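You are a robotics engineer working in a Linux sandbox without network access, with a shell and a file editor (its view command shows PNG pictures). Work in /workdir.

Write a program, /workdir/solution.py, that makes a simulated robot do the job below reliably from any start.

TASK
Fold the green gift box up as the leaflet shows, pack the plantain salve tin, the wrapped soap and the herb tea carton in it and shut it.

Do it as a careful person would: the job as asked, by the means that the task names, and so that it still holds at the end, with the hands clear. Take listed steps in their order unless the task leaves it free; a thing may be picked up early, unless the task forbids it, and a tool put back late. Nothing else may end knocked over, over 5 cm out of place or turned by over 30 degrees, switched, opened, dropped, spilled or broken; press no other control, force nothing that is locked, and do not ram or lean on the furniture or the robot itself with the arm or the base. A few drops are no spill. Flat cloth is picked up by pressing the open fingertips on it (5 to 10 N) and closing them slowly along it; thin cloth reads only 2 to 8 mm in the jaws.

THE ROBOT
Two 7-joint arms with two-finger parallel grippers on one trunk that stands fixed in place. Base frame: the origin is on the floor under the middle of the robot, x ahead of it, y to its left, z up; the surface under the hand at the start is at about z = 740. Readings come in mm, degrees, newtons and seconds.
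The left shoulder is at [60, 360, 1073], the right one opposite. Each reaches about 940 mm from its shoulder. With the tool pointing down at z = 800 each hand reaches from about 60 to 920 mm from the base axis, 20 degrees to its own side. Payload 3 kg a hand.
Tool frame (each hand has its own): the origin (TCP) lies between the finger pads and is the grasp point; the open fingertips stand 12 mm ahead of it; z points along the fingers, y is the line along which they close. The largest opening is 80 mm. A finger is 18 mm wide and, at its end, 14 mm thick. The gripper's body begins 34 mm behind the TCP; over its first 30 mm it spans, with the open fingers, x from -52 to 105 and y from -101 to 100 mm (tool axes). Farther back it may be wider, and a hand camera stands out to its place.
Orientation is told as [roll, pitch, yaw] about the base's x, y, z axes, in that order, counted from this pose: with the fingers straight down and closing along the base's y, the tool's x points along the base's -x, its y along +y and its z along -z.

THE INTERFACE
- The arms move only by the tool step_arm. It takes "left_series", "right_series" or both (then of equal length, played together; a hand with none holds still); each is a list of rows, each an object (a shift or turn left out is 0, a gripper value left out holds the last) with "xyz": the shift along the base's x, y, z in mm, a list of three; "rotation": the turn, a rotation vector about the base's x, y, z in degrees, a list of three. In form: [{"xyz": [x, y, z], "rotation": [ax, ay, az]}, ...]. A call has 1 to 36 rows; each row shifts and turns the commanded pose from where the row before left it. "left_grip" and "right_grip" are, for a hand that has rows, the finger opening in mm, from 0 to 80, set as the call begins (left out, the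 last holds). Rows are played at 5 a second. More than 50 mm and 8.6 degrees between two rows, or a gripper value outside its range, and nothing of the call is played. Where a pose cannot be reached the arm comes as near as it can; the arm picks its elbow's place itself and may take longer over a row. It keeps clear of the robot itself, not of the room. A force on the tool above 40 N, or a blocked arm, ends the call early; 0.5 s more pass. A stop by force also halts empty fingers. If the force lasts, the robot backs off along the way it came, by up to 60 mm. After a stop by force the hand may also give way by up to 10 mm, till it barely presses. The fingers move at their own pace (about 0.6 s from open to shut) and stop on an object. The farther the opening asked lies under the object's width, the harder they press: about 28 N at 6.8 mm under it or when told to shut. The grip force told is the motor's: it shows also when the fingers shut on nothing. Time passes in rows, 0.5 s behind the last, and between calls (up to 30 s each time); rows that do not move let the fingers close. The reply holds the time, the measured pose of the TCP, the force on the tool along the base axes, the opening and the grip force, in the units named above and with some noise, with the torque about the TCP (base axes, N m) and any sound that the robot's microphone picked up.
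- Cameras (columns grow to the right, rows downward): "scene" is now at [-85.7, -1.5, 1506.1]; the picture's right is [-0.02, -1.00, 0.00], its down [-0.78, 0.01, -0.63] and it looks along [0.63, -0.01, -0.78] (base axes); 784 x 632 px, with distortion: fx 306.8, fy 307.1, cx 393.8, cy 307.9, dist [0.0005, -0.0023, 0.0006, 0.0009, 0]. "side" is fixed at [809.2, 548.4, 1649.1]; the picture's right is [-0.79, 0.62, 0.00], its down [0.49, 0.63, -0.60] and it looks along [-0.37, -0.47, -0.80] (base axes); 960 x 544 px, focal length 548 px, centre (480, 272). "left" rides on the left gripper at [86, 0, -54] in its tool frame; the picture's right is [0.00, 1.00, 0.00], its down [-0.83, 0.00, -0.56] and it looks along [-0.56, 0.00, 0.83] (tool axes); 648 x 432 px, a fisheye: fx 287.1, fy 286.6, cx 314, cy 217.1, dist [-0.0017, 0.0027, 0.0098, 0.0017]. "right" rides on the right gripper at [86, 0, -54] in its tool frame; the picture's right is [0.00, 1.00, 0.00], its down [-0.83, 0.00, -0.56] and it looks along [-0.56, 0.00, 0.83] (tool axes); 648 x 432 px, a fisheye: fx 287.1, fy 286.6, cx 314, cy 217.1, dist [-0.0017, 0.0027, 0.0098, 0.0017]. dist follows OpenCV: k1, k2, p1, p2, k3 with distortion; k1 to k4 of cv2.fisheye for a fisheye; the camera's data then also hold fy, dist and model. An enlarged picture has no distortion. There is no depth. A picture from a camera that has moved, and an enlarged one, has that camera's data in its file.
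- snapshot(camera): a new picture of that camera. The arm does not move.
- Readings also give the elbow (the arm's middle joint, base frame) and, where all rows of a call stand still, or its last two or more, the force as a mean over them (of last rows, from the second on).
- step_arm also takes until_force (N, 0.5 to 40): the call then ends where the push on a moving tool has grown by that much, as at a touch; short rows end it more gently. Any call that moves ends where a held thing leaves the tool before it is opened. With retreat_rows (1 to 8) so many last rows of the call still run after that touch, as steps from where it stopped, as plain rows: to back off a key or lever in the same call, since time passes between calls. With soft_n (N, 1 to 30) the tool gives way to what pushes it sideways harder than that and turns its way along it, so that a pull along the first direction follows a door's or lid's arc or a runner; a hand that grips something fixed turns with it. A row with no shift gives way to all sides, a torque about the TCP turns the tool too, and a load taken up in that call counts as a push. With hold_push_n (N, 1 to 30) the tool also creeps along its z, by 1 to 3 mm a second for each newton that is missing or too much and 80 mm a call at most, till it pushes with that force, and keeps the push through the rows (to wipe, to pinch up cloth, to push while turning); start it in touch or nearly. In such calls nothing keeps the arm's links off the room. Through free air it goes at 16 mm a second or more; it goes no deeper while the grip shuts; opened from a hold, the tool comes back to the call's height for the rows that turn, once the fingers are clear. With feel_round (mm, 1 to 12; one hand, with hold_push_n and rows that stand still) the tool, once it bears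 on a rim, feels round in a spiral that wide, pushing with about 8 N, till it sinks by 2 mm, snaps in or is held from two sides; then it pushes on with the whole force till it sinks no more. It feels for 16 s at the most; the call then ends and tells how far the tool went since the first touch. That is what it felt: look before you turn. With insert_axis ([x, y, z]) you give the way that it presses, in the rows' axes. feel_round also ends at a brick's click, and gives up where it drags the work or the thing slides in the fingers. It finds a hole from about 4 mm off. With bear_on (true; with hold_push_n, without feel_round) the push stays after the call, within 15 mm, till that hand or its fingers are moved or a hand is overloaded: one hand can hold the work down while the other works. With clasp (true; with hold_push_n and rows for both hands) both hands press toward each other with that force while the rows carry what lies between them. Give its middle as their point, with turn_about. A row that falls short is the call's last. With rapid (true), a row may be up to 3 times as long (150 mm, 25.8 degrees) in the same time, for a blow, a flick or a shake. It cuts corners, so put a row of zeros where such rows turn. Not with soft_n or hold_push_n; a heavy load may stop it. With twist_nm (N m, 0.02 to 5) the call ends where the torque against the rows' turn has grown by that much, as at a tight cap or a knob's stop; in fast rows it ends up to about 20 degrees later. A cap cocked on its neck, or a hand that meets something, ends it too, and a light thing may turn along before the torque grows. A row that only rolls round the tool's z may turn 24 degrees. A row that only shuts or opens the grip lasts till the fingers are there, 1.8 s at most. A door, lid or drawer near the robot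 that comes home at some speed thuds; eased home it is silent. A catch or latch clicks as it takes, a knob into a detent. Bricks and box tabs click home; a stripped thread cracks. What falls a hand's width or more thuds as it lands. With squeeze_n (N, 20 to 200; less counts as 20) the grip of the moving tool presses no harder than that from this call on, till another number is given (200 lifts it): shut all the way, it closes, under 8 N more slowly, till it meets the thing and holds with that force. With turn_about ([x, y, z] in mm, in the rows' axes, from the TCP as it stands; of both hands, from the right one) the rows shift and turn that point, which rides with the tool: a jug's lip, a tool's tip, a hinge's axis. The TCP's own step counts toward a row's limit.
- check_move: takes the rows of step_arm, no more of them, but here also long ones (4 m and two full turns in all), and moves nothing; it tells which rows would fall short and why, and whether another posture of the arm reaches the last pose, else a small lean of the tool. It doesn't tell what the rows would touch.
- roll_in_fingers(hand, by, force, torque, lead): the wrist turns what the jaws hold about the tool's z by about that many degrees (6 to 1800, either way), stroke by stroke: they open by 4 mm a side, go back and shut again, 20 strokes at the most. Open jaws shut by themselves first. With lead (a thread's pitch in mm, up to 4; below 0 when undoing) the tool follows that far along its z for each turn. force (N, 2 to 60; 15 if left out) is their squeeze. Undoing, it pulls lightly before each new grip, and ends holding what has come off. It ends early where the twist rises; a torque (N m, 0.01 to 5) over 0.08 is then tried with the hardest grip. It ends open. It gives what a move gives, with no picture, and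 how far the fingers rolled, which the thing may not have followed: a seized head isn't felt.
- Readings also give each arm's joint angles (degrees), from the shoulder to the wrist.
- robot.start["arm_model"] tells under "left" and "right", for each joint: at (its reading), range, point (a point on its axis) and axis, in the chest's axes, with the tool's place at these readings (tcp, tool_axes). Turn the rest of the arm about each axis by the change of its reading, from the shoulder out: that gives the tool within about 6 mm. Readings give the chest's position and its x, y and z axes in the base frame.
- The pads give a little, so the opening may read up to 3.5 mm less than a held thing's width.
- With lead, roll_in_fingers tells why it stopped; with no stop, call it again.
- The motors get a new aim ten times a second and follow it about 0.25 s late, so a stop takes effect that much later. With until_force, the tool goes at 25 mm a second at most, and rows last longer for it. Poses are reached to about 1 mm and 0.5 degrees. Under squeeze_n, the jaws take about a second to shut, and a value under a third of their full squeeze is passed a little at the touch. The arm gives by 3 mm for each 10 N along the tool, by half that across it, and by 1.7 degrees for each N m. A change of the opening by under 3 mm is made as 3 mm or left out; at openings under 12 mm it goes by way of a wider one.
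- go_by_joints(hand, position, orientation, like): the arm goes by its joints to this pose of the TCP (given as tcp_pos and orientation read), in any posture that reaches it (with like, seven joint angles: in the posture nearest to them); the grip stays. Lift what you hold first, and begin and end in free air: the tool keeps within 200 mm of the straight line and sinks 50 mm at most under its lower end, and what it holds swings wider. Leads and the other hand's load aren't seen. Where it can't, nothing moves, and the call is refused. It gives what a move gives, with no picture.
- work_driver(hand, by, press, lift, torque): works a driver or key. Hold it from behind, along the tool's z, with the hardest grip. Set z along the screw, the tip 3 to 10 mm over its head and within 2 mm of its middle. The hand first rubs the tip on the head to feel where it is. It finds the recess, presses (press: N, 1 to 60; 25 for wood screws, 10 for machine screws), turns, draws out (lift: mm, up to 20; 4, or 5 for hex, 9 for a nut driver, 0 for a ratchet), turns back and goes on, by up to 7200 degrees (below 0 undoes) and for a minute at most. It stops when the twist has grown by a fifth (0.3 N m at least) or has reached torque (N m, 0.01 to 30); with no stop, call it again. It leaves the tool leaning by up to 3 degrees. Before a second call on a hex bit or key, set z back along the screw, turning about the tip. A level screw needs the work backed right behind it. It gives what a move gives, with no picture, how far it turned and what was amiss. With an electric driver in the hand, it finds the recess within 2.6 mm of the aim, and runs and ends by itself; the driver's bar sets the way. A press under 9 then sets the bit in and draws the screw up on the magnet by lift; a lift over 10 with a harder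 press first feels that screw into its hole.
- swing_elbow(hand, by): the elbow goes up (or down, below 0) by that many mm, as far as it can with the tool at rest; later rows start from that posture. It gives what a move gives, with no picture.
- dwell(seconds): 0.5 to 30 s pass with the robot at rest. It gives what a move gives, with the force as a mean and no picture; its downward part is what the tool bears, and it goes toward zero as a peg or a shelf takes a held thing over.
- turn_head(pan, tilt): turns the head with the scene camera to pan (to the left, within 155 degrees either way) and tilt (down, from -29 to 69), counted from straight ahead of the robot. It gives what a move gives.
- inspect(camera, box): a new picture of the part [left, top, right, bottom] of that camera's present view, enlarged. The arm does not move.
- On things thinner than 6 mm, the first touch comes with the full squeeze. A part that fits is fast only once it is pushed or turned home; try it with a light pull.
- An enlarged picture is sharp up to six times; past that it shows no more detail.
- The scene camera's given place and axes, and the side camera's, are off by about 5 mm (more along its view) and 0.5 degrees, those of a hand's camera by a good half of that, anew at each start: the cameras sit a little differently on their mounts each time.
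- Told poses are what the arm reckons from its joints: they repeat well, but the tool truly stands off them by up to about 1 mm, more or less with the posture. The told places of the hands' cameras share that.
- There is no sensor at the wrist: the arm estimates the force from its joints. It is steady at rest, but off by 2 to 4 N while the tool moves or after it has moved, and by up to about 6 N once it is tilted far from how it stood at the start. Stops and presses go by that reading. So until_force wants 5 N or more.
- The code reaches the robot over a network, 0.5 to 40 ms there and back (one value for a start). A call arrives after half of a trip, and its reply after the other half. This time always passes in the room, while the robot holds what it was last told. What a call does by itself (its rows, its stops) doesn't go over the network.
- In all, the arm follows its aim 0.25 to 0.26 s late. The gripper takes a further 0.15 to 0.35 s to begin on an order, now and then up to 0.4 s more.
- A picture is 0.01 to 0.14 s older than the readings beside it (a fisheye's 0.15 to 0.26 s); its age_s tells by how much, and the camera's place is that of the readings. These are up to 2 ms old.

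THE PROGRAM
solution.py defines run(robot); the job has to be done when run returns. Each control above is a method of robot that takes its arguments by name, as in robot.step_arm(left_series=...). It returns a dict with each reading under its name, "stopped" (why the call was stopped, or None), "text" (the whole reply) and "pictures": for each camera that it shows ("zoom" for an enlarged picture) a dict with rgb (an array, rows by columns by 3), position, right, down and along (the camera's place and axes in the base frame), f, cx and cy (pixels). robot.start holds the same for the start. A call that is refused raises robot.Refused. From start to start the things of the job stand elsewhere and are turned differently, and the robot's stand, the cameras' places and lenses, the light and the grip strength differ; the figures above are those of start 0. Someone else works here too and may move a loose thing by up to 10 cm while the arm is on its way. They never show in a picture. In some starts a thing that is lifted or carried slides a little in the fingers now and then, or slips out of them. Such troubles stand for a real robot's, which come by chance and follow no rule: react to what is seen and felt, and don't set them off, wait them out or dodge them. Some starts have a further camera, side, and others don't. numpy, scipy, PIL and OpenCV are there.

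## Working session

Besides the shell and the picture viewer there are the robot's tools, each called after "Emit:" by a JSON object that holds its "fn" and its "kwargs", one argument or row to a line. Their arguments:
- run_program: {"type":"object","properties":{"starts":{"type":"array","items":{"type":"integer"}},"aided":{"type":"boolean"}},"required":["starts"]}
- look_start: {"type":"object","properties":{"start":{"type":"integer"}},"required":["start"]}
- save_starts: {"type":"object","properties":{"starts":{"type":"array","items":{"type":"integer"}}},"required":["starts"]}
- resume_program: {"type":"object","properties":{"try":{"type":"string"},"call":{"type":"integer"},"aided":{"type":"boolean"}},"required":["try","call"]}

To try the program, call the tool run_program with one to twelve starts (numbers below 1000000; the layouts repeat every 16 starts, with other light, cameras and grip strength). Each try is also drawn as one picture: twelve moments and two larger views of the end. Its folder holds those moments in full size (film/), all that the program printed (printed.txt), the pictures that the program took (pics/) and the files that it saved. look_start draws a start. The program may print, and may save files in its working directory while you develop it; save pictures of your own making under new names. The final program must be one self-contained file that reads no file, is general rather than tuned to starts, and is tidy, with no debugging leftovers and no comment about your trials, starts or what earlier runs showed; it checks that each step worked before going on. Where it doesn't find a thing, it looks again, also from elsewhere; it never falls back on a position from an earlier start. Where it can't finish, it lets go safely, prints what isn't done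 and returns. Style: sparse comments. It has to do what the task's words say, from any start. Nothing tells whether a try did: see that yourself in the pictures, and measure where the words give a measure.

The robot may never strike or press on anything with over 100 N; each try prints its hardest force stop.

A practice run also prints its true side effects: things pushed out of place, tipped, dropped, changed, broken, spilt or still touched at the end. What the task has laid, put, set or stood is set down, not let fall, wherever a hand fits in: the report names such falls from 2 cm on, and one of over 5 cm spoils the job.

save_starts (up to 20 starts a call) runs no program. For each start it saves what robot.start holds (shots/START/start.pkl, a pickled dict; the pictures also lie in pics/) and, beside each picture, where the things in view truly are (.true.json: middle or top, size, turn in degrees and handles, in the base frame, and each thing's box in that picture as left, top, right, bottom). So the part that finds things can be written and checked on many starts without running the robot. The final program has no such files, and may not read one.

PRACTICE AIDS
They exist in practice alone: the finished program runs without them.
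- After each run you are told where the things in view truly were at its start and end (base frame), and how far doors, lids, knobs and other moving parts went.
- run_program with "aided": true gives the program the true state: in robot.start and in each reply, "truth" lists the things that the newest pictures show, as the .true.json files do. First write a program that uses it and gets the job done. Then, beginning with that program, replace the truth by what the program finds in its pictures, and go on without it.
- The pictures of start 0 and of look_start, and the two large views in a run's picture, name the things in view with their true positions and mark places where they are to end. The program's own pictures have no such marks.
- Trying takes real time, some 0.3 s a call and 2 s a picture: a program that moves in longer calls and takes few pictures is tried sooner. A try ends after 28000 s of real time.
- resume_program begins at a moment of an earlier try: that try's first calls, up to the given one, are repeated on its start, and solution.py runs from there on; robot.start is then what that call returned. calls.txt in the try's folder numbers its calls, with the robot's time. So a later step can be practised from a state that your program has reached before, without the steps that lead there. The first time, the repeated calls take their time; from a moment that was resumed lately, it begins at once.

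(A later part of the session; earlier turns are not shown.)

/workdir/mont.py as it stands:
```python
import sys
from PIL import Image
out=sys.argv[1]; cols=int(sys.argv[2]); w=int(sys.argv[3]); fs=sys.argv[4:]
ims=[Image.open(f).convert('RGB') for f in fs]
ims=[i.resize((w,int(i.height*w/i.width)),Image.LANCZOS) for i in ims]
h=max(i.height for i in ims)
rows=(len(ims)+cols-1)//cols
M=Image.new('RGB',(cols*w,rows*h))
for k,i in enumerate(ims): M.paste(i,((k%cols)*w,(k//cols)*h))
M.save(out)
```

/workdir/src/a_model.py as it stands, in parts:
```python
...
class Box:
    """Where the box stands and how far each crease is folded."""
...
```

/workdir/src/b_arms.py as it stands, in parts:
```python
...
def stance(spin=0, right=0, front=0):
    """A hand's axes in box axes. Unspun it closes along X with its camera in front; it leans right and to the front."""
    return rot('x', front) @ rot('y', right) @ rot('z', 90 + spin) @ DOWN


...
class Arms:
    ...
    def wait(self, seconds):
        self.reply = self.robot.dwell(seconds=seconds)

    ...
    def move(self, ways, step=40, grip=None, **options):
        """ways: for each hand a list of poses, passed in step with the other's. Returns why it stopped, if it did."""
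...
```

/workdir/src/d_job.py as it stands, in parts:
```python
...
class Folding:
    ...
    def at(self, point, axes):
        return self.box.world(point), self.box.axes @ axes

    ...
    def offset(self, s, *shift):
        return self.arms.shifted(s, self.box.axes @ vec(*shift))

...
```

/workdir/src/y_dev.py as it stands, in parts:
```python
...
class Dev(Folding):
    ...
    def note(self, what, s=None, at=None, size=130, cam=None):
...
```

```bash
cd /workdir && cat src/d_job.py src/y_dev.py && cat exp.py dev.sh z.sh c.sh
```

```text
UPRIGHT = (0, -15, 0, 142, 0, 52, 0)
LEANING_IN = (25, 20, 35, 140, -115, 65, -15)


def touching(point, normal, axes, opening=0.0):
    """Where the fingertips have to be so that they touch a face at this point when they push along the normal."""
    corners = np.array([(x, y * (opening / 2 + 14.5), z) for x, z in ((-9, -3), (-6, 0), (6, 0), (9, -3))
                        for y in (-1, 1)]) @ axes.T
    return point - normal * (corners @ normal).max()


def sweep(a, b, step=5):
    return np.linspace(a, b, int(abs(b - a) / step) + 2)


class Folding:
    """The strokes that fold the box."""

    def at(self, point, axes):
        return self.box.world(point), self.box.axes @ axes

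    def here(self, s):
        return self.box.local(self.arms.aim[s][0])

    def offset(self, s, *shift):
        return self.arms.shifted(s, self.box.axes @ vec(*shift))

    def press(self, s, x, y, axes, opening, force=22):
        rest = touching(vec(x, y, CARD), vec(0, 0, -1), axes, opening)
        self.arms.go({s: [self.at(rest + (0, 0, 80), axes), self.at(rest + (0, 0, 10), axes)]}, grip={s: opening})
        self.arms.go({s: [self.at(rest - (0, 0, 1), axes)]}, 4)
        self.arms.bear(s, force)
        self.note('press', s)

    def rest(self, *sides):
        """Takes the hands out of the head camera's way."""
        homes = {s: (vec(480, -400 * s, 980), DOWN) for s in sides or HAND}
        self.arms.go({s: [(vec(*self.arms.aim[s][0][:2], max(self.arms.aim[s][0][2], 880)), self.arms.aim[s][1]), home]
                      for s, home in homes.items()})
        for s, home in homes.items():
            self.arms.swing(s, home, UPRIGHT)

    def fold_front(self):
        axes = stance(180, 0, 52)
        ready = self.at((28, -130, 170), axes)
        self.arms.swing(1, ready, LEANING_IN)
        self.note('ready', 1)
        self.arms.go({-1: [self.at((-180, 40, 160), stance(-180, 0, -25))], 1: [self.at((28, -150, 20), axes)]}, grip={-1: 80, 1: 0})
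        self.press(-1, 15, 3, stance(-180, 0, -25), 80, 28)

        def under(a):
            return self.at(self.box.but({'front': a}).on('front', 28, -99.4) + axes @ (-7.5, 0, 1.5), axes)
        self.arms.go({1: [self.at((28, -150, -20), axes), under(-25)]}, 25)
        self.arms.go({1: [under(a) for a in sweep(-25, 142)]}, 6)
        self.arms.wait(8)
        self.note('front held', 1, (0, -50, 20))
        self.arms.go({1: [under(a) for a in sweep(142, 70, 10)]}, 10)
        self.arms.go({1: [self.offset(1, 0, -30, 10)]})
        self.arms.lift_off(-1, 100)
        self.arms.go({-1: [self.offset(-1, -200, 0, 60)]})
        self.rest(-1)
        self.arms.go({1: [ready]})
        self.arms.swing(1, (vec(480, -400, 980), DOWN), UPRIGHT)
        self.note('front', 1, (0, -50, 20))

    def grip_front(self, s, x=50, lean=0):
        axes = camera_out(s, lean)
        spot = self.box.on('front', s * x, -52.4 - 32, CARD / 2)
        self.arms.go({s: [self.at(spot + (0, 0, 60), axes), self.at(spot, axes)]}, 25, grip={s: 36})
        self.arms.set_grip(s, 0)
        self.note('grip front', s)

    def fold_back(self):
        axes = rot('z', 14) @ from_side(1, 84)

        def behind(a):
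            state = self.box.but({'back': a, 'lid': 6})
            return self.at(touching(state.on('lid', 90, 162), state.frames()['lid'][0][:, 2], axes), axes)

        def on_wall(a):
            state, upright = self.box.but({'back': a}), stance(-180, 0, -10)
            return self.at(touching(state.on('back', -30, 94), state.frames()['back'][0][:, 2], upright), upright)
        self.arms.go({1: [self.at((200, 150, 90), axes)]}, grip={1: 0})
        if self.arms.opening(-1) > 10:
            self.grip_front(-1, 30)
        held, hinge = self.here(-1), vec(0, -52.4, 0)

        def tipped(a, z):
            return self.at(hinge + rot('x', a) @ (held - hinge) + (0, 4, z), rot('x', a) @ camera_out(-1))
        self.arms.go({-1: [tipped(18, 3), tipped(36, 5), tipped(36, 120)]}, 20)
        self.arms.go({1: [self.at((160, 150, 62), axes), self.at((91, 145, 62), axes)]}, 25)
        self.arms.go({-1: [tipped(36, 30), tipped(18, 10), tipped(0, 1)]}, 20)
        self.arms.set_grip(-1, 50)
        self.arms.go({-1: [self.offset(-1, 0, 0, 70)]})
        self.press(-1, -30, -3, stance(), 80)
        self.see()
        self.arms.go({1: [behind(a) for a in sweep(42, 82)]}, 12)
        self.arms.wait(4)
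        self.arms.go({1: [behind(a) for a in sweep(82, 33, 10)]}, 25)
        self.arms.lift_off(-1, 90)
        self.hold_flap(-1)
        self.arms.go({1: [behind(a) for a in sweep(33, 142)]}, 12)
        self.arms.wait(3)
        self.arms.lift_off(-1, 110)
        self.arms.go({-1: [self.at((-40, 50, 130), stance(-180, 0, -10)), on_wall(118)]}, grip={-1: 50})
        self.see()
        self.arms.go({-1: [on_wall(a) for a in sweep(118, 140)]}, 6)
        self.arms.go({1: [behind(128), self.at((170, -10, 110), axes)]}, 20)
        self.arms.go({-1: [on_wall(a) for a in sweep(140, 158)]}, 4)
        self.arms.wait(8)
        self.note('back held', -1, (30, -20, 30), 110); self.see()
        self.arms.go({1: [self.at((170, -10, 110), axes), behind(128), behind(134)]}, 20)
        self.arms.go({-1: [on_wall(a) for a in sweep(158, 115)] + [self.at((-60, 70, 130), stance(-180, 0, -10))]}, 15)
        self.stand_by(-1, camera_out(-1))
        self.arms.go({1: [behind(a) for a in sweep(134, 72, 10)]}, 20)
        self.arms.go({1: [self.offset(1, 80, 0, 0)]})

    def hold_flap(self, s):
        self.press(s, 188 * s, 0, camera_out(s, 8), 68, 28)

    def hold_floor(self, s):
        self.press(s, 34 * s, -4, stance(), 50, 20)

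    def stand_by(self, s, axes):
        self.arms.go({s: [self.at((250 * s, -40, 150), axes)]})

    def fold_ears(self, s):
        axes, low = from_side(s, 47), 11

        def round_crease(t, a, aside, r=38):
            lean = np.interp(a, (30, 65), (62, 47)) if t > 0 else 47
            return self.at((s * (94.5 + r * cos(a) + 1.5 * sin(a)), t * (55.5 - r * sin(a) + aside), low + lean - 47), from_side(s, lean))
        a0, a1 = self.box.folds['back ear', s] - 16, self.box.folds['front ear', s] - 16
        self.arms.go({s: [self.at((200 * s, 60, 70), from_side(s, 62))]}, grip={s: 40})
        self.arms.go({s: [round_crease(1, a0, -20, 64), round_crease(1, a0, -20, 42)]}, 20)
        self.arms.go({s: [round_crease(1, a, -20, np.interp(a, (-40, 0), (42, 38))) for a in sweep(a0, 78, 10)]}, 7)
        self.note('back ear', s, (80 * s, 0, 50), 100)
        self.arms.go({s: [self.at((160 * s, 0, low + 3), axes)]}, 20)
        self.arms.go({s: [self.at((160 * s, -60, low + 3), axes), round_crease(-1, a1, 14.5, 64), round_crease(-1, a1, 14.5)]}, 20, grip={s: 0})
        self.arms.go({s: [round_crease(-1, a, 14.5) for a in sweep(a1, 76, 10)]}, 7)
        self.arms.go({s: [self.at((155 * s, -30, low + 3), axes)]}, 20)
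        self.arms.go({s: [self.at((150 * s, 0, low + 3), axes)] * 3}, grip={s: 52})
        self.arms.go({s: [self.at((95 * s, 0, low + 3), axes), self.at((76 * s, 0, low), axes)]}, 6)
        self.arms.wait(8)
        self.note('ears in', s, (80 * s, 0, 30), 80)
        self.arms.go({s: [self.at((160 * s, 0, low + 3), axes), self.at((190 * s, 0, 90), axes)]}, 25)

    def raise_side(self, s):
        axes, inner = rot('z', -12 * s) @ from_side(s, 72), ('inner', s)

        def under(a):
            state = self.box.but({('outer', s): a, ('top', s): 6, inner: 4})
            return touching(state.on(inner, 190 * s, -36), state.frames()[inner][0][:, 2], axes)
        height = under(25)[2]
        self.arms.go({s: [self.at((260 * s, -36, 110), axes), self.at((250 * s, -36, height), axes)]}, grip={s: 0})
        self.grip_front(-s, 45)
        held, hinge = self.here(-s), vec(0, -52.4, 0)

        def tipped(a, z):
            return self.at(hinge + rot('x', a) @ vec(held[0], 0, held[2]) + (0, -1, z), rot('x', a) @ camera_out(-s))
        self.arms.go({-s: [tipped(12, 2), tipped(12, height + 45)]}, 20)
        self.arms.go({s: [self.at((194 * s, -36, height), axes)]}, 20)
        self.arms.go({-s: [tipped(12, height + 10)]}, 15)
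        self.arms.go({-s: [tipped(12, -2)], s: [self.at(under(25), axes)]}, 10)
        self.note('down', s, (90 * s, 0, 50), 100)
        self.arms.go({s: [self.at(under(a), axes) for a in sweep(25, 91)]}, 10)
        self.arms.go({-s: [tipped(0, -1)]})
        self.arms.wait(6)
        self.note('up', s, (90 * s, 0, 50), 100)
        self.arms.go({s: [self.at(under(a), axes) for a in sweep(91, 32, 10)]}, 20)
        self.arms.go({s: [self.offset(s, 70 * s, 0, 0)]})
        self.arms.set_grip(-s, 36)
        self.arms.go({-s: [self.offset(-s, 0, 0, 70), self.offset(-s, -170 * s, 0, 110)]})

    def roll_side(self, s):
        gap, line, inner = 50, -9, ('inner', s)

        def pushing(up, over):
            top = min(90, over * 0.75)
            state = self.box.but({('outer', s): up, ('top', s): top, inner: over - top})
            x, _, z = state.on(inner, 190 * s, 0) if over else state.on(inner, 211 * s, 0) - (0, 0, np.interp(up, (45, 88), (11, 14)))
            return self.at((x + s * (gap / 2 + np.interp(over, (70, 100), (14.5, 0))), line, z), stance())
        rest = self.box.folds['outer', s]
        first = pushing(rest - 10, 0)
        self.arms.go({s: [(first[0] + (0, 0, 70), first[1]), first]}, grip={s: gap})
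        self.grip_front(-s, 60, 12)
        held = self.here(-s)
        self.arms.go({-s: [self.at((held[0], -52.4, held[2] - 5), camera_out(-s, 12))]}, 3)
        self.note('holding', -s, (70 * s, 0, 50), 100)
        self.arms.go({s: [pushing(a, 0) for a in sweep(rest - 10, 88)]}, 8)
        self.note(f'up', s, (70 * s, 0, 50), 100)
        self.arms.go({s: [pushing(91, a) for a in sweep(6, 125, 6)]}, 6)
        self.note('over', s, (70 * s, 0, 50), 90)
        for width, z in ((38, 34), (32, 24), (26, 17), (21, 17)):
            self.arms.move({s: [self.at(((96.5 - width / 2) * s, line, z), stance())]}, 4)
            self.arms.move({s: [self.arms.aim[s]] * 3}, grip={s: width})
            self.note(f'width {width}', s, (70 * s, 0, 30), 80)
        self.arms.set_grip(-s, 30)
        self.arms.move({s: [self.at((89.5 * s, line, 17), stance())]}, 4)
        self.arms.move({s: [self.arms.aim[s]] * 8}, grip={s: 0})
        self.note('pinched', s, (70 * s, 0, 30), 80)
        self.arms.set_grip(s, 50)
        self.arms.go({t: [self.offset(t, 0, 0, 110), self.offset(t, 170 * t, 0, 130)] for t in HAND})
        self.note('free', s, (60 * s, 0, 30), 90)

np.set_printoptions(precision=1, suppress=True, linewidth=200)
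NAMES = {'front wall': 'front', 'back wall': 'back', 'lid': 'lid', 'tuck flap': 'tuck'}
for _s, _h in HAND.items():
    NAMES.update({f'{_h} front ear': ('front ear', _s), f'{_h} back ear': ('back ear', _s), f'{_h} lid wing': ('wing', _s),
                  f'{_h} outer wall': ('outer', _s), f'{_h} wall top': ('top', _s), f'{_h} inner wall': ('inner', _s)})


def short(n):
    return n if isinstance(n, str) else {'front ear': 'fe', 'back ear': 'be'}.get(n[0], n[0]) + 'LR'[n[1] > 0]


class Dev(Folding):
    def __init__(self, robot, box=None):
        self.robot, self.arms, self.box = robot, Arms(robot), box
        self.cams = {}
        self.cam = 'side'

    def peek(self, P, size, cam):
        if cam not in self.cams or cam in ('left', 'right'):
            self.cams[cam] = self.robot.snapshot(camera=cam)['pictures'][cam]
        p = self.cams[cam]
        d = vec(P) - p['position']; z = d @ p['along']
        u, v = p['cx'] + p['f'] * (d @ p['right']) / z, p['cy'] + p['f'] * (d @ p['down']) / z
        H, W = p['rgb'].shape[:2]; h = size * p['f'] / z * .75; w = h * W / H
        r = self.robot.inspect(camera=cam, box=[int(max(0, u - w)), int(max(0, v - h)), int(min(W, u + w)), int(min(H, v + h))])
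        return r.get('truth') or []

    def note(self, what, s=None, at=None, size=130, cam=None):
        t = f"[{self.arms.reply['time_s']:.0f}] {what}:"
        if s:
            t += f" {HAND[s][0]} p{self.box.local(self.arms.pose(s)[0])} e{(self.arms.pose(s)[0] - self.arms.aim[s][0]) @ self.box.axes} F{self.arms.force(s) @ self.box.axes} g{self.arms.opening(s)}"
            if at is None: t += f" q{vec(self.arms.reply[HAND[s] + '_joint angles']).round().astype(int)}"
        if at is not None:
            self.truth = self.peek(self.box.world(at), size, cam or self.cam)
            self.seen = {NAMES[x['name'][15:]]: x['now'] for x in self.truth if 'now' in x}
            t += ' ' + ' '.join(f'{short(n)}={a:.0f}' for n, a in self.seen.items() if abs(a) > .7)
            for x in self.truth:
                if x['name'] == 'green gift box':
                    t += f" box{self.box.local(x['centre'])} yaw{x['yaw'] - self.box.yaw:.1f} tilt{x['tilt']}"
        extra = [l for l in getattr(self.arms, 'heard', '').split('\n') if l and not l.startswith(('left_', 'right_', 'left joints', 'right joints', 'time_s', 'chest', 'head'))]
        self.arms.heard = ''
        print(t, *extra)

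    def see(self, *a, **k):
        things = {}
        for cam in ('scene', 'side'):
            try:
                things.update({x['name']: x for x in self.peek(self.box.world((0, 20, 60)), 240, cam)})
            except self.robot.Refused:
                pass
        mid = {'front': (0, -80.7), 'back': (0, 81), 'lid': (0, 160.3), 'tuck': (0, 236), 'front ear': (112.7, -79.6), 'back ear': (112.7, 79.6),
               'wing': (102.8, 160.3), 'outer': (121.7, 0), 'top': (153.6, 0), 'inner': (185, 0)}
        parts = {NAMES[n[15:]]: x for n, x in things.items() if 'now' in x}
        folds = {**self.box.folds, **{n: x['now'] for n, x in parts.items()}}
        free = [n for n in PANELS if n not in parts and n != 'floor']

        def make(v):
            return Box(*v[:3], {**folds, **dict(zip(free, v[3:]))})

        def res(v):
            b = make(v); r = [(v - v0) * .005]
            for n, x in parts.items():
                m = mid[n] if isinstance(n, str) else (mid[n[0]][0] * n[1], mid[n[0]][1])
                r.append(b.world(b.on(n, *m, 1.5)) - x['centre'])
            if 'green gift box' in things:
                r.append(v[:2] - things['green gift box']['centre'][:2])
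            return np.concatenate(r)
        v0 = vec(self.box.x, self.box.y, self.box.yaw, *[folds[n] for n in free])
        fit = least_squares(res, v0)
        self.box = b = make(fit.x); self.things = things
        print(f'  see Box({b.x:.1f},{b.y:.1f},{b.yaw:.1f})', ' '.join(f"{short(n)}{'~' if n in free else '='}{a:.0f}" for n, a in b.folds.items() if abs(a) > 1.5), 'res %.1f' % abs(fit.fun).max())

def run(robot):
    j=Dev(robot,Box(556.3,-10.4,-93.6)); A=j.arms; j.cam='scene'
    s=1
    def n(w): j.note(w, s, (70 * s, 0, 30), 60, 'scene')
    A.go({t: [j.offset(t, 0, 0, 110), j.offset(t, 170 * t, 0, 130)] for t in HAND}); n('free')
    A.go({-1:[j.at((-30,0,100),from_side(-1,20))]}); j.note('close',-1,(86,0,15),50,'left')
    j.stand_by(-1,stance())
    A.go({s:[j.at((89,-5,110),stance()),j.at((89,-5,66),stance())]},grip={s:0})
    for z in (61,59,57,55):
        A.go({s:[j.at((89,-5,z),stance())]*3},2); n(f'z{z}')
    print(A.reply['text'])
    A.wait(6); n('held')
    A.go({s:[j.at((89,-5,100),stance())]},10); n('off')
    j.rest(); j.see()
    j.stand_by(1,camera_out(1))
    j.raise_side(-1); j.rest(); j.see()
    j.stand_by(1,camera_out(1))
    j.roll_side(-1)
    j.see()
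#!/bin/bash
cd /workdir; cat src/[a-x]_*.py src/y_dev.py ${1:-exp.py} > solution.py; python3 -m py_compile solution.py
#!/bin/bash
# z.sh run cols width sed-range
cd /workdir; python3 mont.py v/a.png $2 $3 $(ls runs/$1*/pics/*zoom.png | sed -n "${4:-1,\$p}")
#!/bin/bash
cd /workdir; cut -c1-40 runs/$1*/calls.txt | tail -${2:-12} | awk '{printf "%s:%s:%s ",$1,$2,substr($4,1,3)}'
```

View /workdir/v/leaf.png

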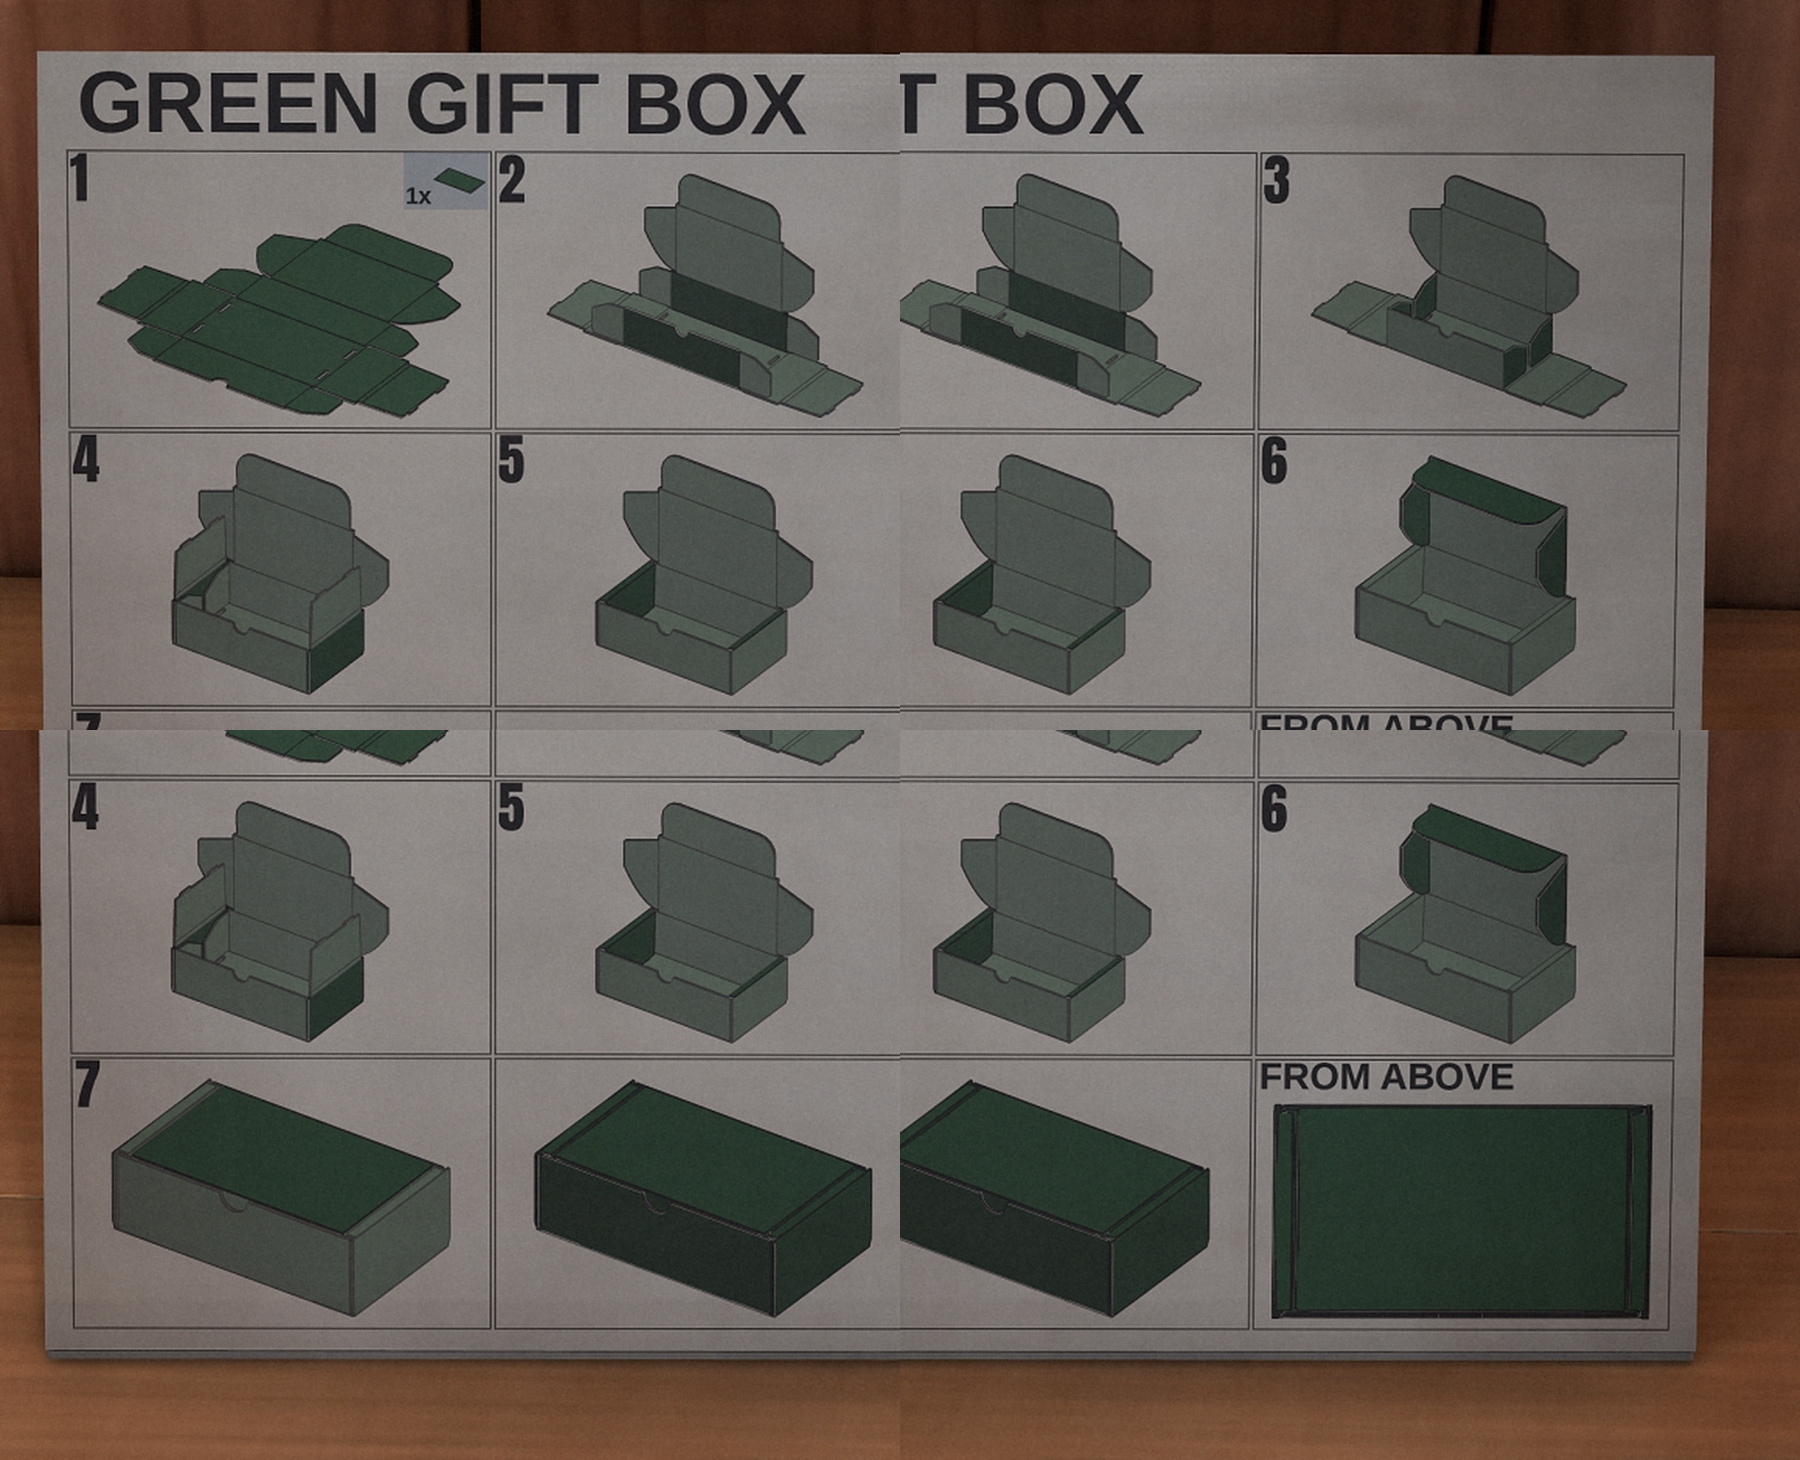

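```bash
cd /workdir && ls keep runs/034*/pics runs/033*/pics | head -80; cat runs/033*/printed.txt | cut -c1-260; echo; cat runs/034*/printed.txt | cut -c1-260
```

```text
keep:
003_zoom.json
003_zoom.png
004_zoom.json
004_zoom.png
005_zoom.json
005_zoom.png
006_zoom.json
006_zoom.png
007_zoom.json
007_zoom.png

runs/033_start15/pics:
213_zoom.json
213_zoom.png
216_right.json
216_right.png
217_zoom.json
217_zoom.png
220_right.json
220_right.png
221_zoom.json
221_zoom.png
226_right.json
226_right.png
227_zoom.json
227_zoom.png
229_right.json
229_right.png
230_zoom.json
230_zoom.png
232_right.json
232_right.png
233_zoom.json
233_zoom.png
235_right.json
235_right.png
236_zoom.json
236_zoom.png
238_right.json
238_right.png
239_zoom.json
239_zoom.png
241_right.json
241_right.png
242_zoom.json
242_zoom.png
244_right.json
244_right.png
245_zoom.json
245_zoom.png
247_right.json
247_right.png
248_zoom.json
248_zoom.png

runs/034_start15/pics:
250_zoom.json
250_zoom.png
252_scene.json
252_scene.png
253_zoom.json
253_zoom.png
255_left.json
255_left.png
256_zoom.json
256_zoom.png
260_zoom.json
260_zoom.png
262_zoom.json
262_zoom.png
264_zoom.json
264_zoom.png
266_zoom.json
266_zoom.png
269_zoom.json
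269_zoom.png
271_zoom.json
271_zoom.png
275_zoom.json
[347] low f0.5: r p[81.2 -8.5 17.3] e[-0.8  0.5  0.3] F[-0.3  0.5  1.7] g30.0 innerR=65 outerR=89 feR=89 topR=90 feL=81 beR=89 front=90 beL=78 back=84 wingR=1 box[0.6 0.7 2. ] yaw-0.4 tilt0
[349] 21 f0.7: r p[85.4 -8.3 16.1] e[0. 0. 0.] F[-1.9 -0.3  0.2] g20.7 innerR=83 outerR=89 feR=89 topR=83 beR=89 feL=81 front=90 beL=78 back=84 wingR=1 box[0.6 0.7 2. ] yaw-0.4 tilt0 stopped in row 3 (right hand): the held thing left the tool; the commanded po
[354] shut f22.6: r p[88.9 -9.1 17. ] e[-0.1 -0.1  0. ] F[0.3 0.3 0. ] g9.2 outerR=90 innerR=107 feR=90 topR=73 beR=90 feL=81 front=88 beL=78 wingR=1 back=84 box[-1.4 -0.4  2. ] yaw-0.4 tilt0
[358] wait f22.3: r p[88.8 -9.1 17. ] e[-0.2 -0.1  0. ] F[0.3 0.5 0. ] g9.2 outerR=90 innerR=107 feR=90 topR=73 beR=90 feL=81 front=88 beL=78 wingR=1 back=84 box[-1.4 -0.4  2. ] yaw-0.4 tilt0
[359] up f22.6: r p[88.8 -9.1 21.2] e[-0.2 -0.1  0.2] F[ 1.   0.9 -2.3] g9.2 outerR=90 innerR=108 feR=90 topR=73 feL=81 beR=90 front=88 beL=78 wingR=1 back=84 box[-1.4 -0.4  6. ] yaw-0.4 tilt0
[360] open f0.0: r p[88.8 -9.1 21.3] e[-0.2 -0.1  0.3] F[ 1.1  0.4 -1.7] g14.4 innerR=109 outerR=90 feR=90 topR=70 feL=81 beR=90 front=88 beL=78 wingR=1 back=84 box[ 0.6 -0.3  1. ] yaw0.6 tilt0
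[362] shut f23.0: r p[88.9 -9.1 21.2] e[-0.1 -0.1  0.2] F[ 1.1  0.3 -1.6] g9.2 innerR=110 outerR=90 feR=90 topR=70 beR=90 feL=81 front=88 beL=78 wingR=1 back=84 box[-1.4 -0.4  2. ] yaw-0.4 tilt0
[364] open f2.0: r p[88.8 -9.1 21.2] e[-0.2 -0.1  0.2] F[ 1.2  0.4 -1.8] g12.9 innerR=104 outerR=90 feR=89 topR=71 feL=81 beR=89 front=88 beL=78 wingR=1 back=84 box[ 0.6 -0.3  2. ] yaw-0.4 tilt0
[366] shut f22.6: r p[88.8 -9.1 21. ] e[-0.2 -0.1  0. ] F[ 0.8  0.6 -1.3] g9.2 innerR=109 outerR=90 feR=90 topR=71 beR=90 feL=81 front=87 beL=78 wingR=1 back=84 box[-1.4 -0.4  2. ] yaw-0.4 tilt0
[368] free f0.0: r p[88.8 -9.  21. ] e[-0.2 -0.   0. ] F[ 0.9  0.4 -1.7] g50.3 innerR=109 outerR=90 feR=90 topR=70 feL=81 beR=90 front=87 beL=78 wingR=1 back=84 box[-0.4 -0.3  1. ] yaw0.6 tilt0

[371] free: r p[259.5  -9.1 151.2] e[0.8 0.  0.5] F[-1.2 -0.7 -0.8] g50.3 wingR=1 topR=70 feL=81 outerR=90 beL=78 feR=90 innerR=109 box[-0.4 -0.3  1. ] yaw0.6 tilt0
[377] close: l p[-30.8  -0.7  98.9] e[-0.8 -0.7 -1.1] F[0.9 1.9 0.4] g30.0 front=87 feL=81 beL=78 back=84 topR=70 innerR=109 feR=90 box[-0.4  0.7 13. ] yaw0.6 tilt12
[384] z61: r p[89.1 -4.6 62.2] e[0.1 0.4 1.2] F[-1.  -0.8  0.6] g0.0 topR=70 innerR=109 outerR=90 feR=90 beR=90 wingR=1 front=87 back=84 box[-1.4 -0.4  1. ] yaw-0.4 tilt0
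[385] z59: r p[89.1 -4.6 61.9] e[0.1 0.4 2.9] F[-0.1 -2.3  4.9] g0.0 topR=70 innerR=109 outerR=90 feR=90 beR=90 wingR=1 front=87 back=84 box[-1.4 -0.4  1. ] yaw-0.4 tilt0
[386] z57: r p[89.  -4.6 61.8] e[-0.   0.4  4.8] F[ 0.8 -3.6  9.1] g0.0 topR=70 innerR=109 outerR=90 feR=90 beR=90 wingR=1 front=87 back=84 box[-1.4 -0.4  1. ] yaw-0.4 tilt0
[388] z55: r p[89.  -4.6 61.7] e[0.  0.4 6.7] F[-0.1 -4.9 13.3] g0.0 topR=70 innerR=108 outerR=90 feR=90 beR=90 wingR=1 front=87 back=84 box[-1.4 -0.4  1. ] yaw-0.4 tilt0
time_s: 387.5
left_tcp_pos: [530.8, 242.3, 901.4]
left_orientation: [-0.1, 0.0, -3.6]
left_ft_force: [0.1, -1.4, 0.3]
left_mean force: [0.08, -1.43, 0.35]
left_moment: [0.22, 0.08, 0.03]
left_grip_width: 30.0
left_finger_force: 0.1
left_joint angles: [16.5, 5.7, -2.4, 140.1, 0.5, 34.2, 10.0]
left_elbow: [170.1, 331.0, 1379.0]
right_tcp_pos: [546.1, -99.0, 813.7]
right_orientation: [0.1, 0.0, -3.6]
right_ft_force: [-4.9, 0.4, 13.3]
right_mean force: [-4.96, 0.24, 13.36]
right_moment: [-0.03, -0.11, -0.05]
right_grip_width: 0.0
right_finger_force: 17.3
right_joint angles: [16.4, 26.3, 11.0, 126.2, -10.1, 28.2, 38.8]
right_elbow: [260.1, -285.0, 1320.1]
right joints allow a turn about the tool's z of: [130.0, -280.0]
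chest position: [-0.4, -0.1, 1073.0]
chest axes: [[1.0, 0.0, 0.0003], [0.0, 1.0, 0.0], [-0.0003, 0.0, 1.0]]
head pan, tilt: [-2.9, 46.5]
[394] held: r p[89.  -4.5 61.7] e[0.  0.5 6.7] F[-0.1 -4.7 13.2] g0.0 topR=70 innerR=108 outerR=90 feR=90 beR=90 wingR=1 front=87 back=84 box[-1.4 -0.4  1. ] yaw-0.4 tilt0
[396] off: r p[ 89.5  -4.9 100.4] e[0.5 0.1 0.4] F[ 0.4 -0.1 -2. ] g0.0 topR=70 wingR=1 innerR=108 outerR=90 feR=90 beR=90 front=87 back=84 box[-1.4 -0.4  1. ] yaw-0.4 tilt0
  see Box(556.3,-9.3,-93.6) front~87 back~84 lid~-2 feL=81 feR=90 beR=90 outerR=90 topR=70 innerR=108 res 0.6
[413] grip front: r p[ 44.5 -52.9  33.4] e[-0.5  1.  -0.1] F[-0.4 -0.1  0.8] g3.0 q[ 27  29   7 128  -9  24 -45]
[419] down: l p[-183.4  -36.4   39.2] e[ 0.6 -0.4  0.1] F[ 1.5  1.1 -2.2] g0.0 innerL=4 front=81 feR=90 topL=6 innerR=107 topR=70 outerR=90 outerL=25 feL=81 beR=89 beL=78 box[ 0.8 -1.3  4. ] yaw-0.4 tilt3
[430] up: l p[-90.  -35.9  98.9] e[0.2 0.1 0.2] F[ 1.3  0.4 -0.6] g0.0 innerL=5 front=90 feR=89 topL=6 innerR=81 feL=90 topR=52 outerR=85 outerL=90 beR=88 beL=90 box[-0.3 -0.3  1. ] yaw-0.4 tilt0
  see Box(563.6,-13.7,-90.2) front~87 back~83 feL=83 outerL=49 feR=83 beR=80 outerR=52 topR=51 innerR=64 res 0.6
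[454] grip front: r p[ 61.4 -53.3  34.2] e[1.4 1.1 0.7] F[-1.2 -0.4 -0.8] g3.0 q[ 14  28  16 133  12  14 -74]
[455] holding: r p[ 60.6 -51.8  33.8] e[0.6 0.6 5.3] F[ 0.7 -5.5 11.9] g3.0 feR=86 front=90 innerR=64 innerL=1 outerR=44 topR=52 beR=80 topL=1 outerL=48 back=82 wingR=1 box[0.3 0.4 1. ] yaw0.2 tilt0
[460] up: l p[-138.4   -9.4  104.3] e[-0.1 -0.4 -0.9] F[-0.4 -0.6 -0.6] g50.0 feR=86 innerL=3 front=91 topL=4 innerR=64 outerR=44 topR=52 beR=80 outerL=85 feL=89 box[0.3 0.4 1. ] yaw0.2 tilt0
[465] over: l p[-81.3  -8.9  41.1] e[1.5 0.1 0.9] F[ 1.6 -0.2  2.8] g50.3 topL=69 innerL=57 outerL=90 feL=90 feR=86 beL=90 front=90 innerR=64 outerR=44 topR=52 beR=80 box[0.3 0.4 1. ] yaw0.2 tilt0
[468] width 38: l p[-76.3  -9.1  33.6] e[ 1.2 -0.1 -0.4] F[ 1.6 -0.9  1.9] g38.9 innerL=64 topL=71 outerL=90 feL=90 feR=86 beL=89 front=90 innerR=64 outerR=44 topR=52 beR=80 box[0.3 0.4 1. ] yaw0.2 tilt0
[470] width 32: l p[-79.7  -9.2  23.7] e[ 0.8 -0.2 -0.3] F[1.2 0.3 0.8] g31.8 innerL=68 outerL=88 feL=89 topL=82 feR=86 beL=89 front=90 innerR=64 outerR=44 topR=52 beR=80 box[0.3 0.4 1. ] yaw0.2 tilt0
[472] width 26: l p[-82.8  -9.4  17.3] e[ 0.7 -0.4  0.3] F[1.5 1.1 1.8] g25.9 innerL=78 outerL=89 feL=89 topL=82 feR=86 beL=89 front=90 innerR=64 outerR=44 topR=52 beR=80 box[0.3 0.4 1. ] yaw0.2 tilt0
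[474] width 21: l p[-85.3  -8.9  16.9] e[ 0.7  0.1 -0.1] F[2.1 0.3 1.4] g21.5 innerL=84 outerL=89 feL=89 topL=82 feR=86 beL=89 front=90 innerR=64 outerR=44 topR=52 beR=80 box[0.3 0.4 2. ] yaw0.2 tilt0
[481] pinched: l p[-89.   -9.1  16.6] e[ 0.5 -0.1 -0.4] F[0.  0.  0.6] g9.2 outerL=90 innerL=110 feL=90 topL=70 feR=81 beL=90 front=86 innerR=64 outerR=41 topR=52 beR=80 box[0.3 0.4 2. ] yaw0.2 tilt0
[485] free: l p[-259.1   -9.1  146.4] e[ 0.4 -0.1 -0.6] F[0.3 0.  0.4] g50.3 topR=47 topL=47 innerR=59 innerL=60 wingR=1 outerR=41 outerL=52 feR=81 feL=83 beL=80 box[-1.7  0.4  1. ] yaw-2.8 tilt0
  see Box(563.6,-12.0,-92.8) front~86 back~83 feL=83 beL=80 outerL=52 topL=47 innerL=60 feR=81 beR=80 outerR=41 topR=47 innerR=59 res 0.6
```

```bash
cd /workdir && ls runs/034*/pics | tail -40 | tr '\n' ' '; python3 mont.py v/a.png 2 900 runs/034*/pics/256_zoom.png runs/034*/pics/253_zoom.png keep/005_zoom.png $(ls runs/034*/pics/*zoom.png | tail -3 | head -1)
```

```text
269_zoom.json 269_zoom.png 271_zoom.json 271_zoom.png 275_zoom.json 275_zoom.png 276_side.json 276_side.png 277_zoom.json 277_zoom.png 287_zoom.json 287_zoom.png 291_zoom.json 291_zoom.png 300_zoom.json 300_zoom.png 301_zoom.json 301_zoom.png 307_zoom.json 307_zoom.png 309_zoom.json 309_zoom.png 312_zoom.json 312_zoom.png 315_zoom.json 315_zoom.png 318_zoom.json 318_zoom.png 321_zoom.json 321_zoom.png 324_zoom.json 324_zoom.png 328_zoom.json 328_zoom.png 331_zoom.json 331_zoom.png 332_zoom.json 332_zoom.png 333_zoom.json 333_zoom.png 
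```

View /workdir/v/a.png

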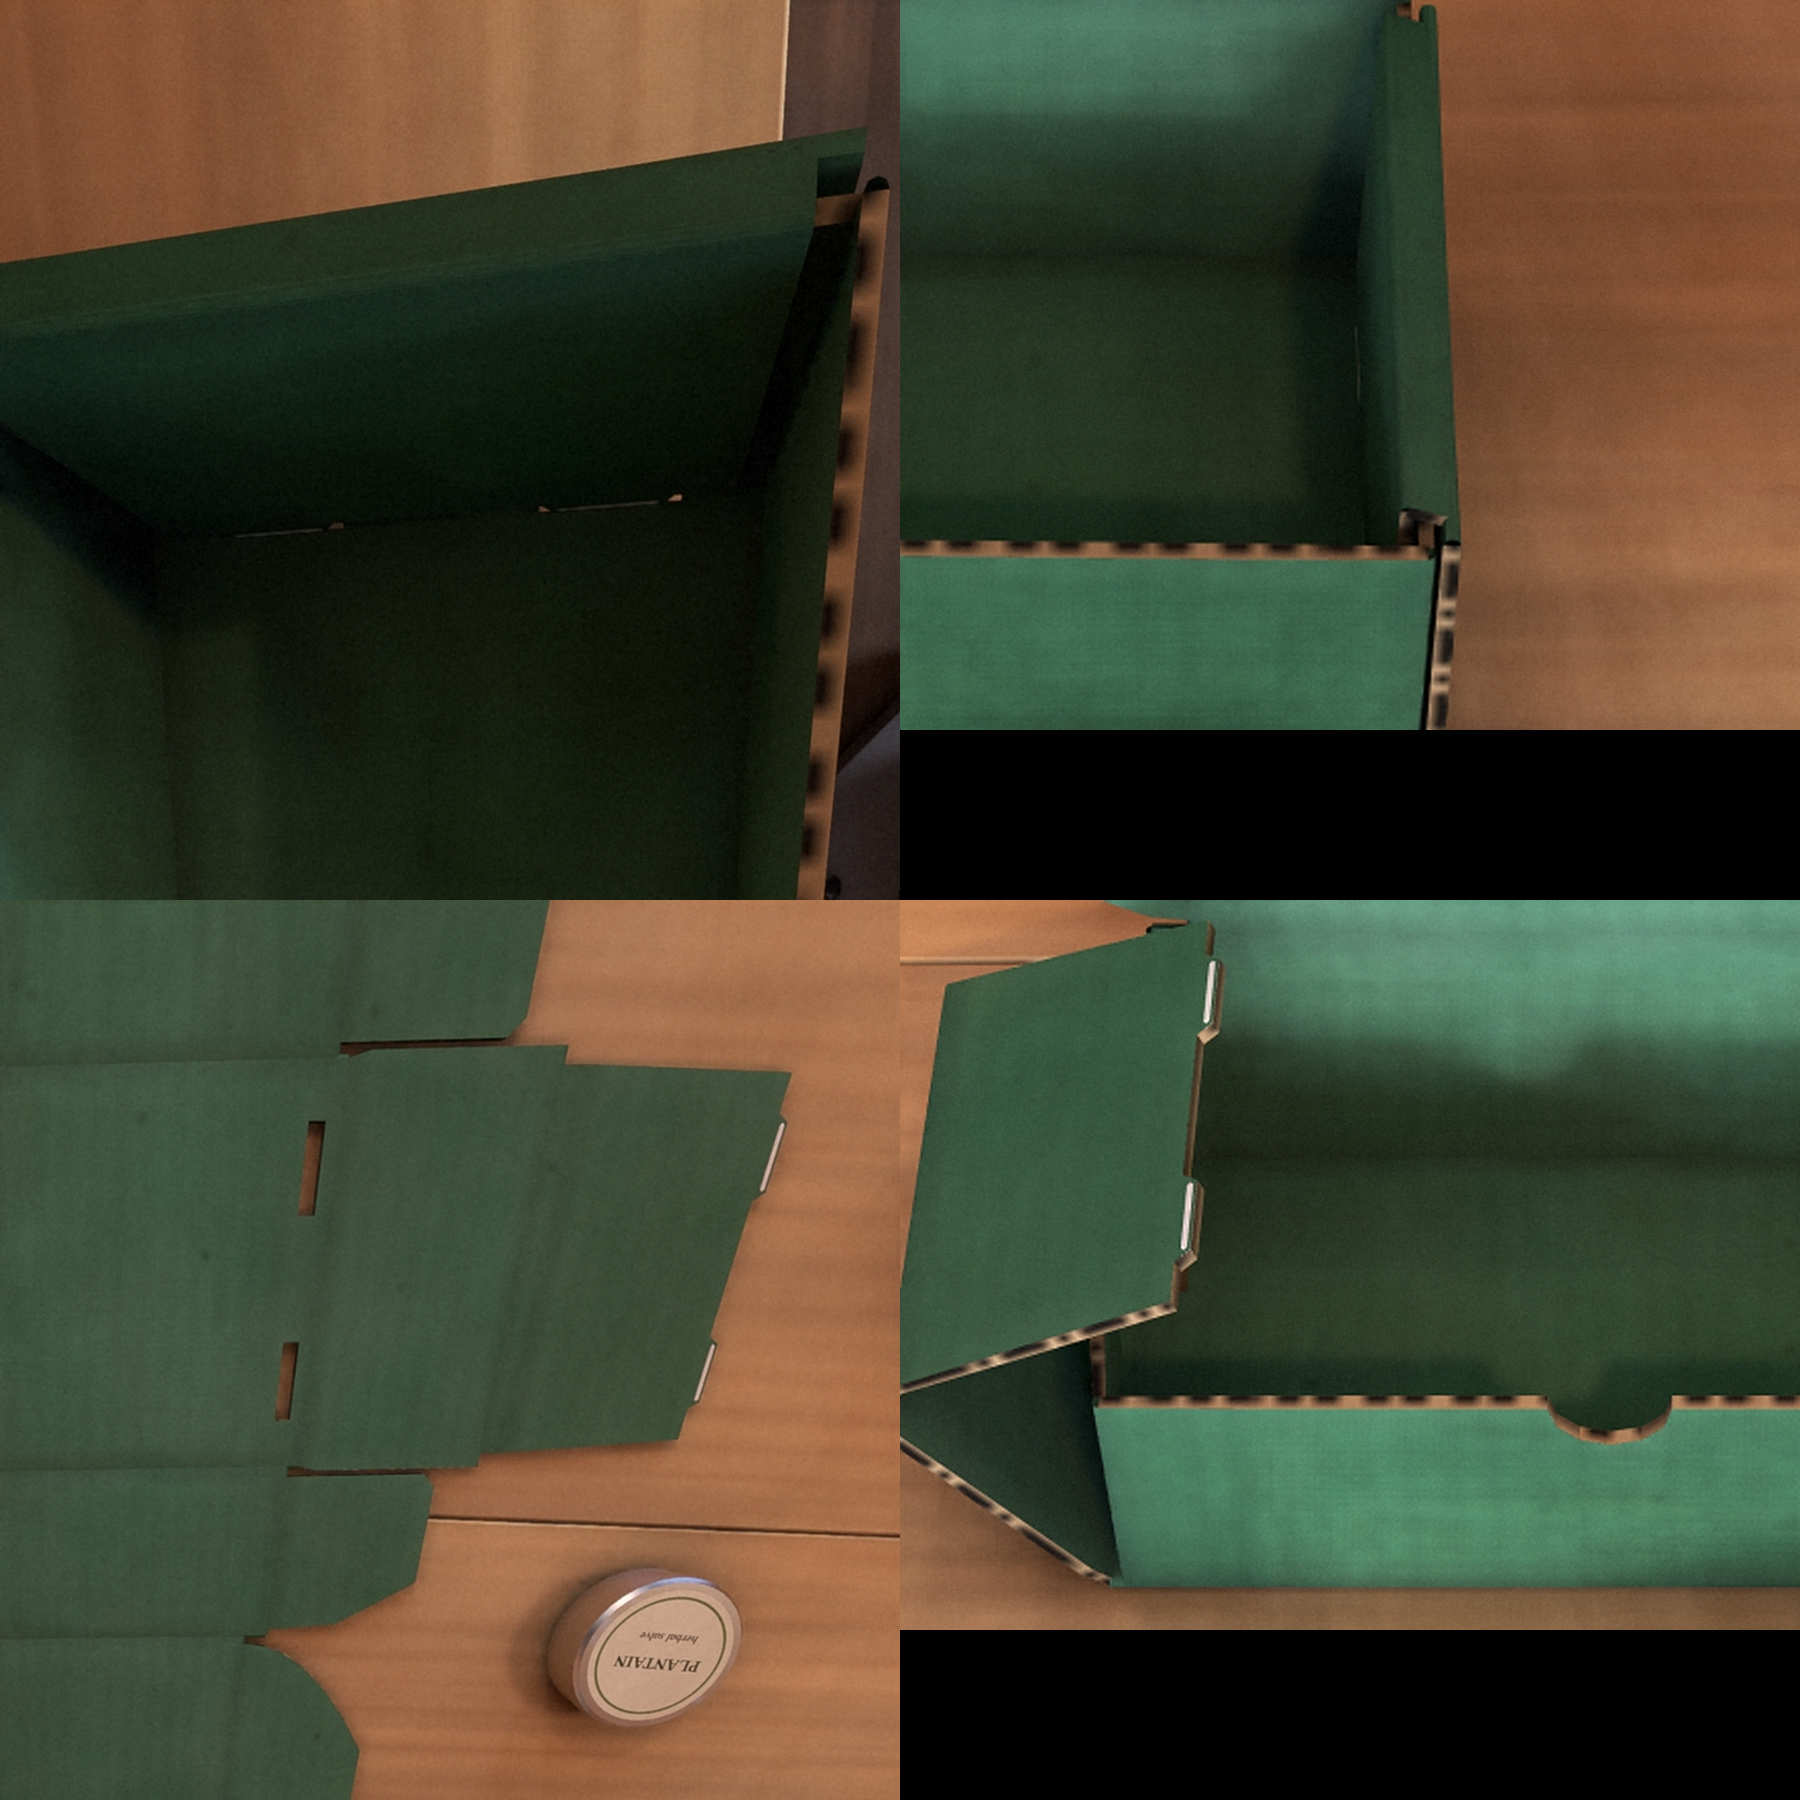

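```bash
cd /workdir && sed -n '170,182p' runs/032*/calls.txt | cut -c1-200; cat > exp.py <<'E'

def run(robot):
    j=Dev(robot,Box(556.3,-10.4,-93.6)); A=j.arms; j.cam='scene'
    s=1
    def n(w): j.note(w, s, (80 * s, 0, 30), 60, 'right')
    n('start'); j.note('L',-1)
    A.move({s:[j.at((85,-9,15),stance())]*3},2); n('z15')
    A.move({s:[j.at((85,-9,12),stance())]*3},2); n('z12')
    for w in (19,15,10.5):
        A.move({s:[j.at((95-w/2,-9,12),stance())]*6},2,grip={s:w}); n(f'w{w}')
    A.wait(4); n('wait')
    for w in (14,20,40):
        A.move({s:[A.aim[s]]*4},2,grip={s:w}); n(f'w{w}')
    A.move({s:[j.offset(s,0,0,20)]},5); n('up')
E
./dev.sh
```

```text
170 339.4 s step_arm
171 340.9 s step_arm
172 341.0 s inspect
173 342.4 s step_arm
174 343.9 s step_arm
175 343.9 s inspect
176 345.8 s step_arm
177 346.8 s step_arm
178 349.0 s step_arm
179 349.0 s inspect
180 351.7 s step_arm
181 353.9 s step_arm
182 353.9 s inspect
```

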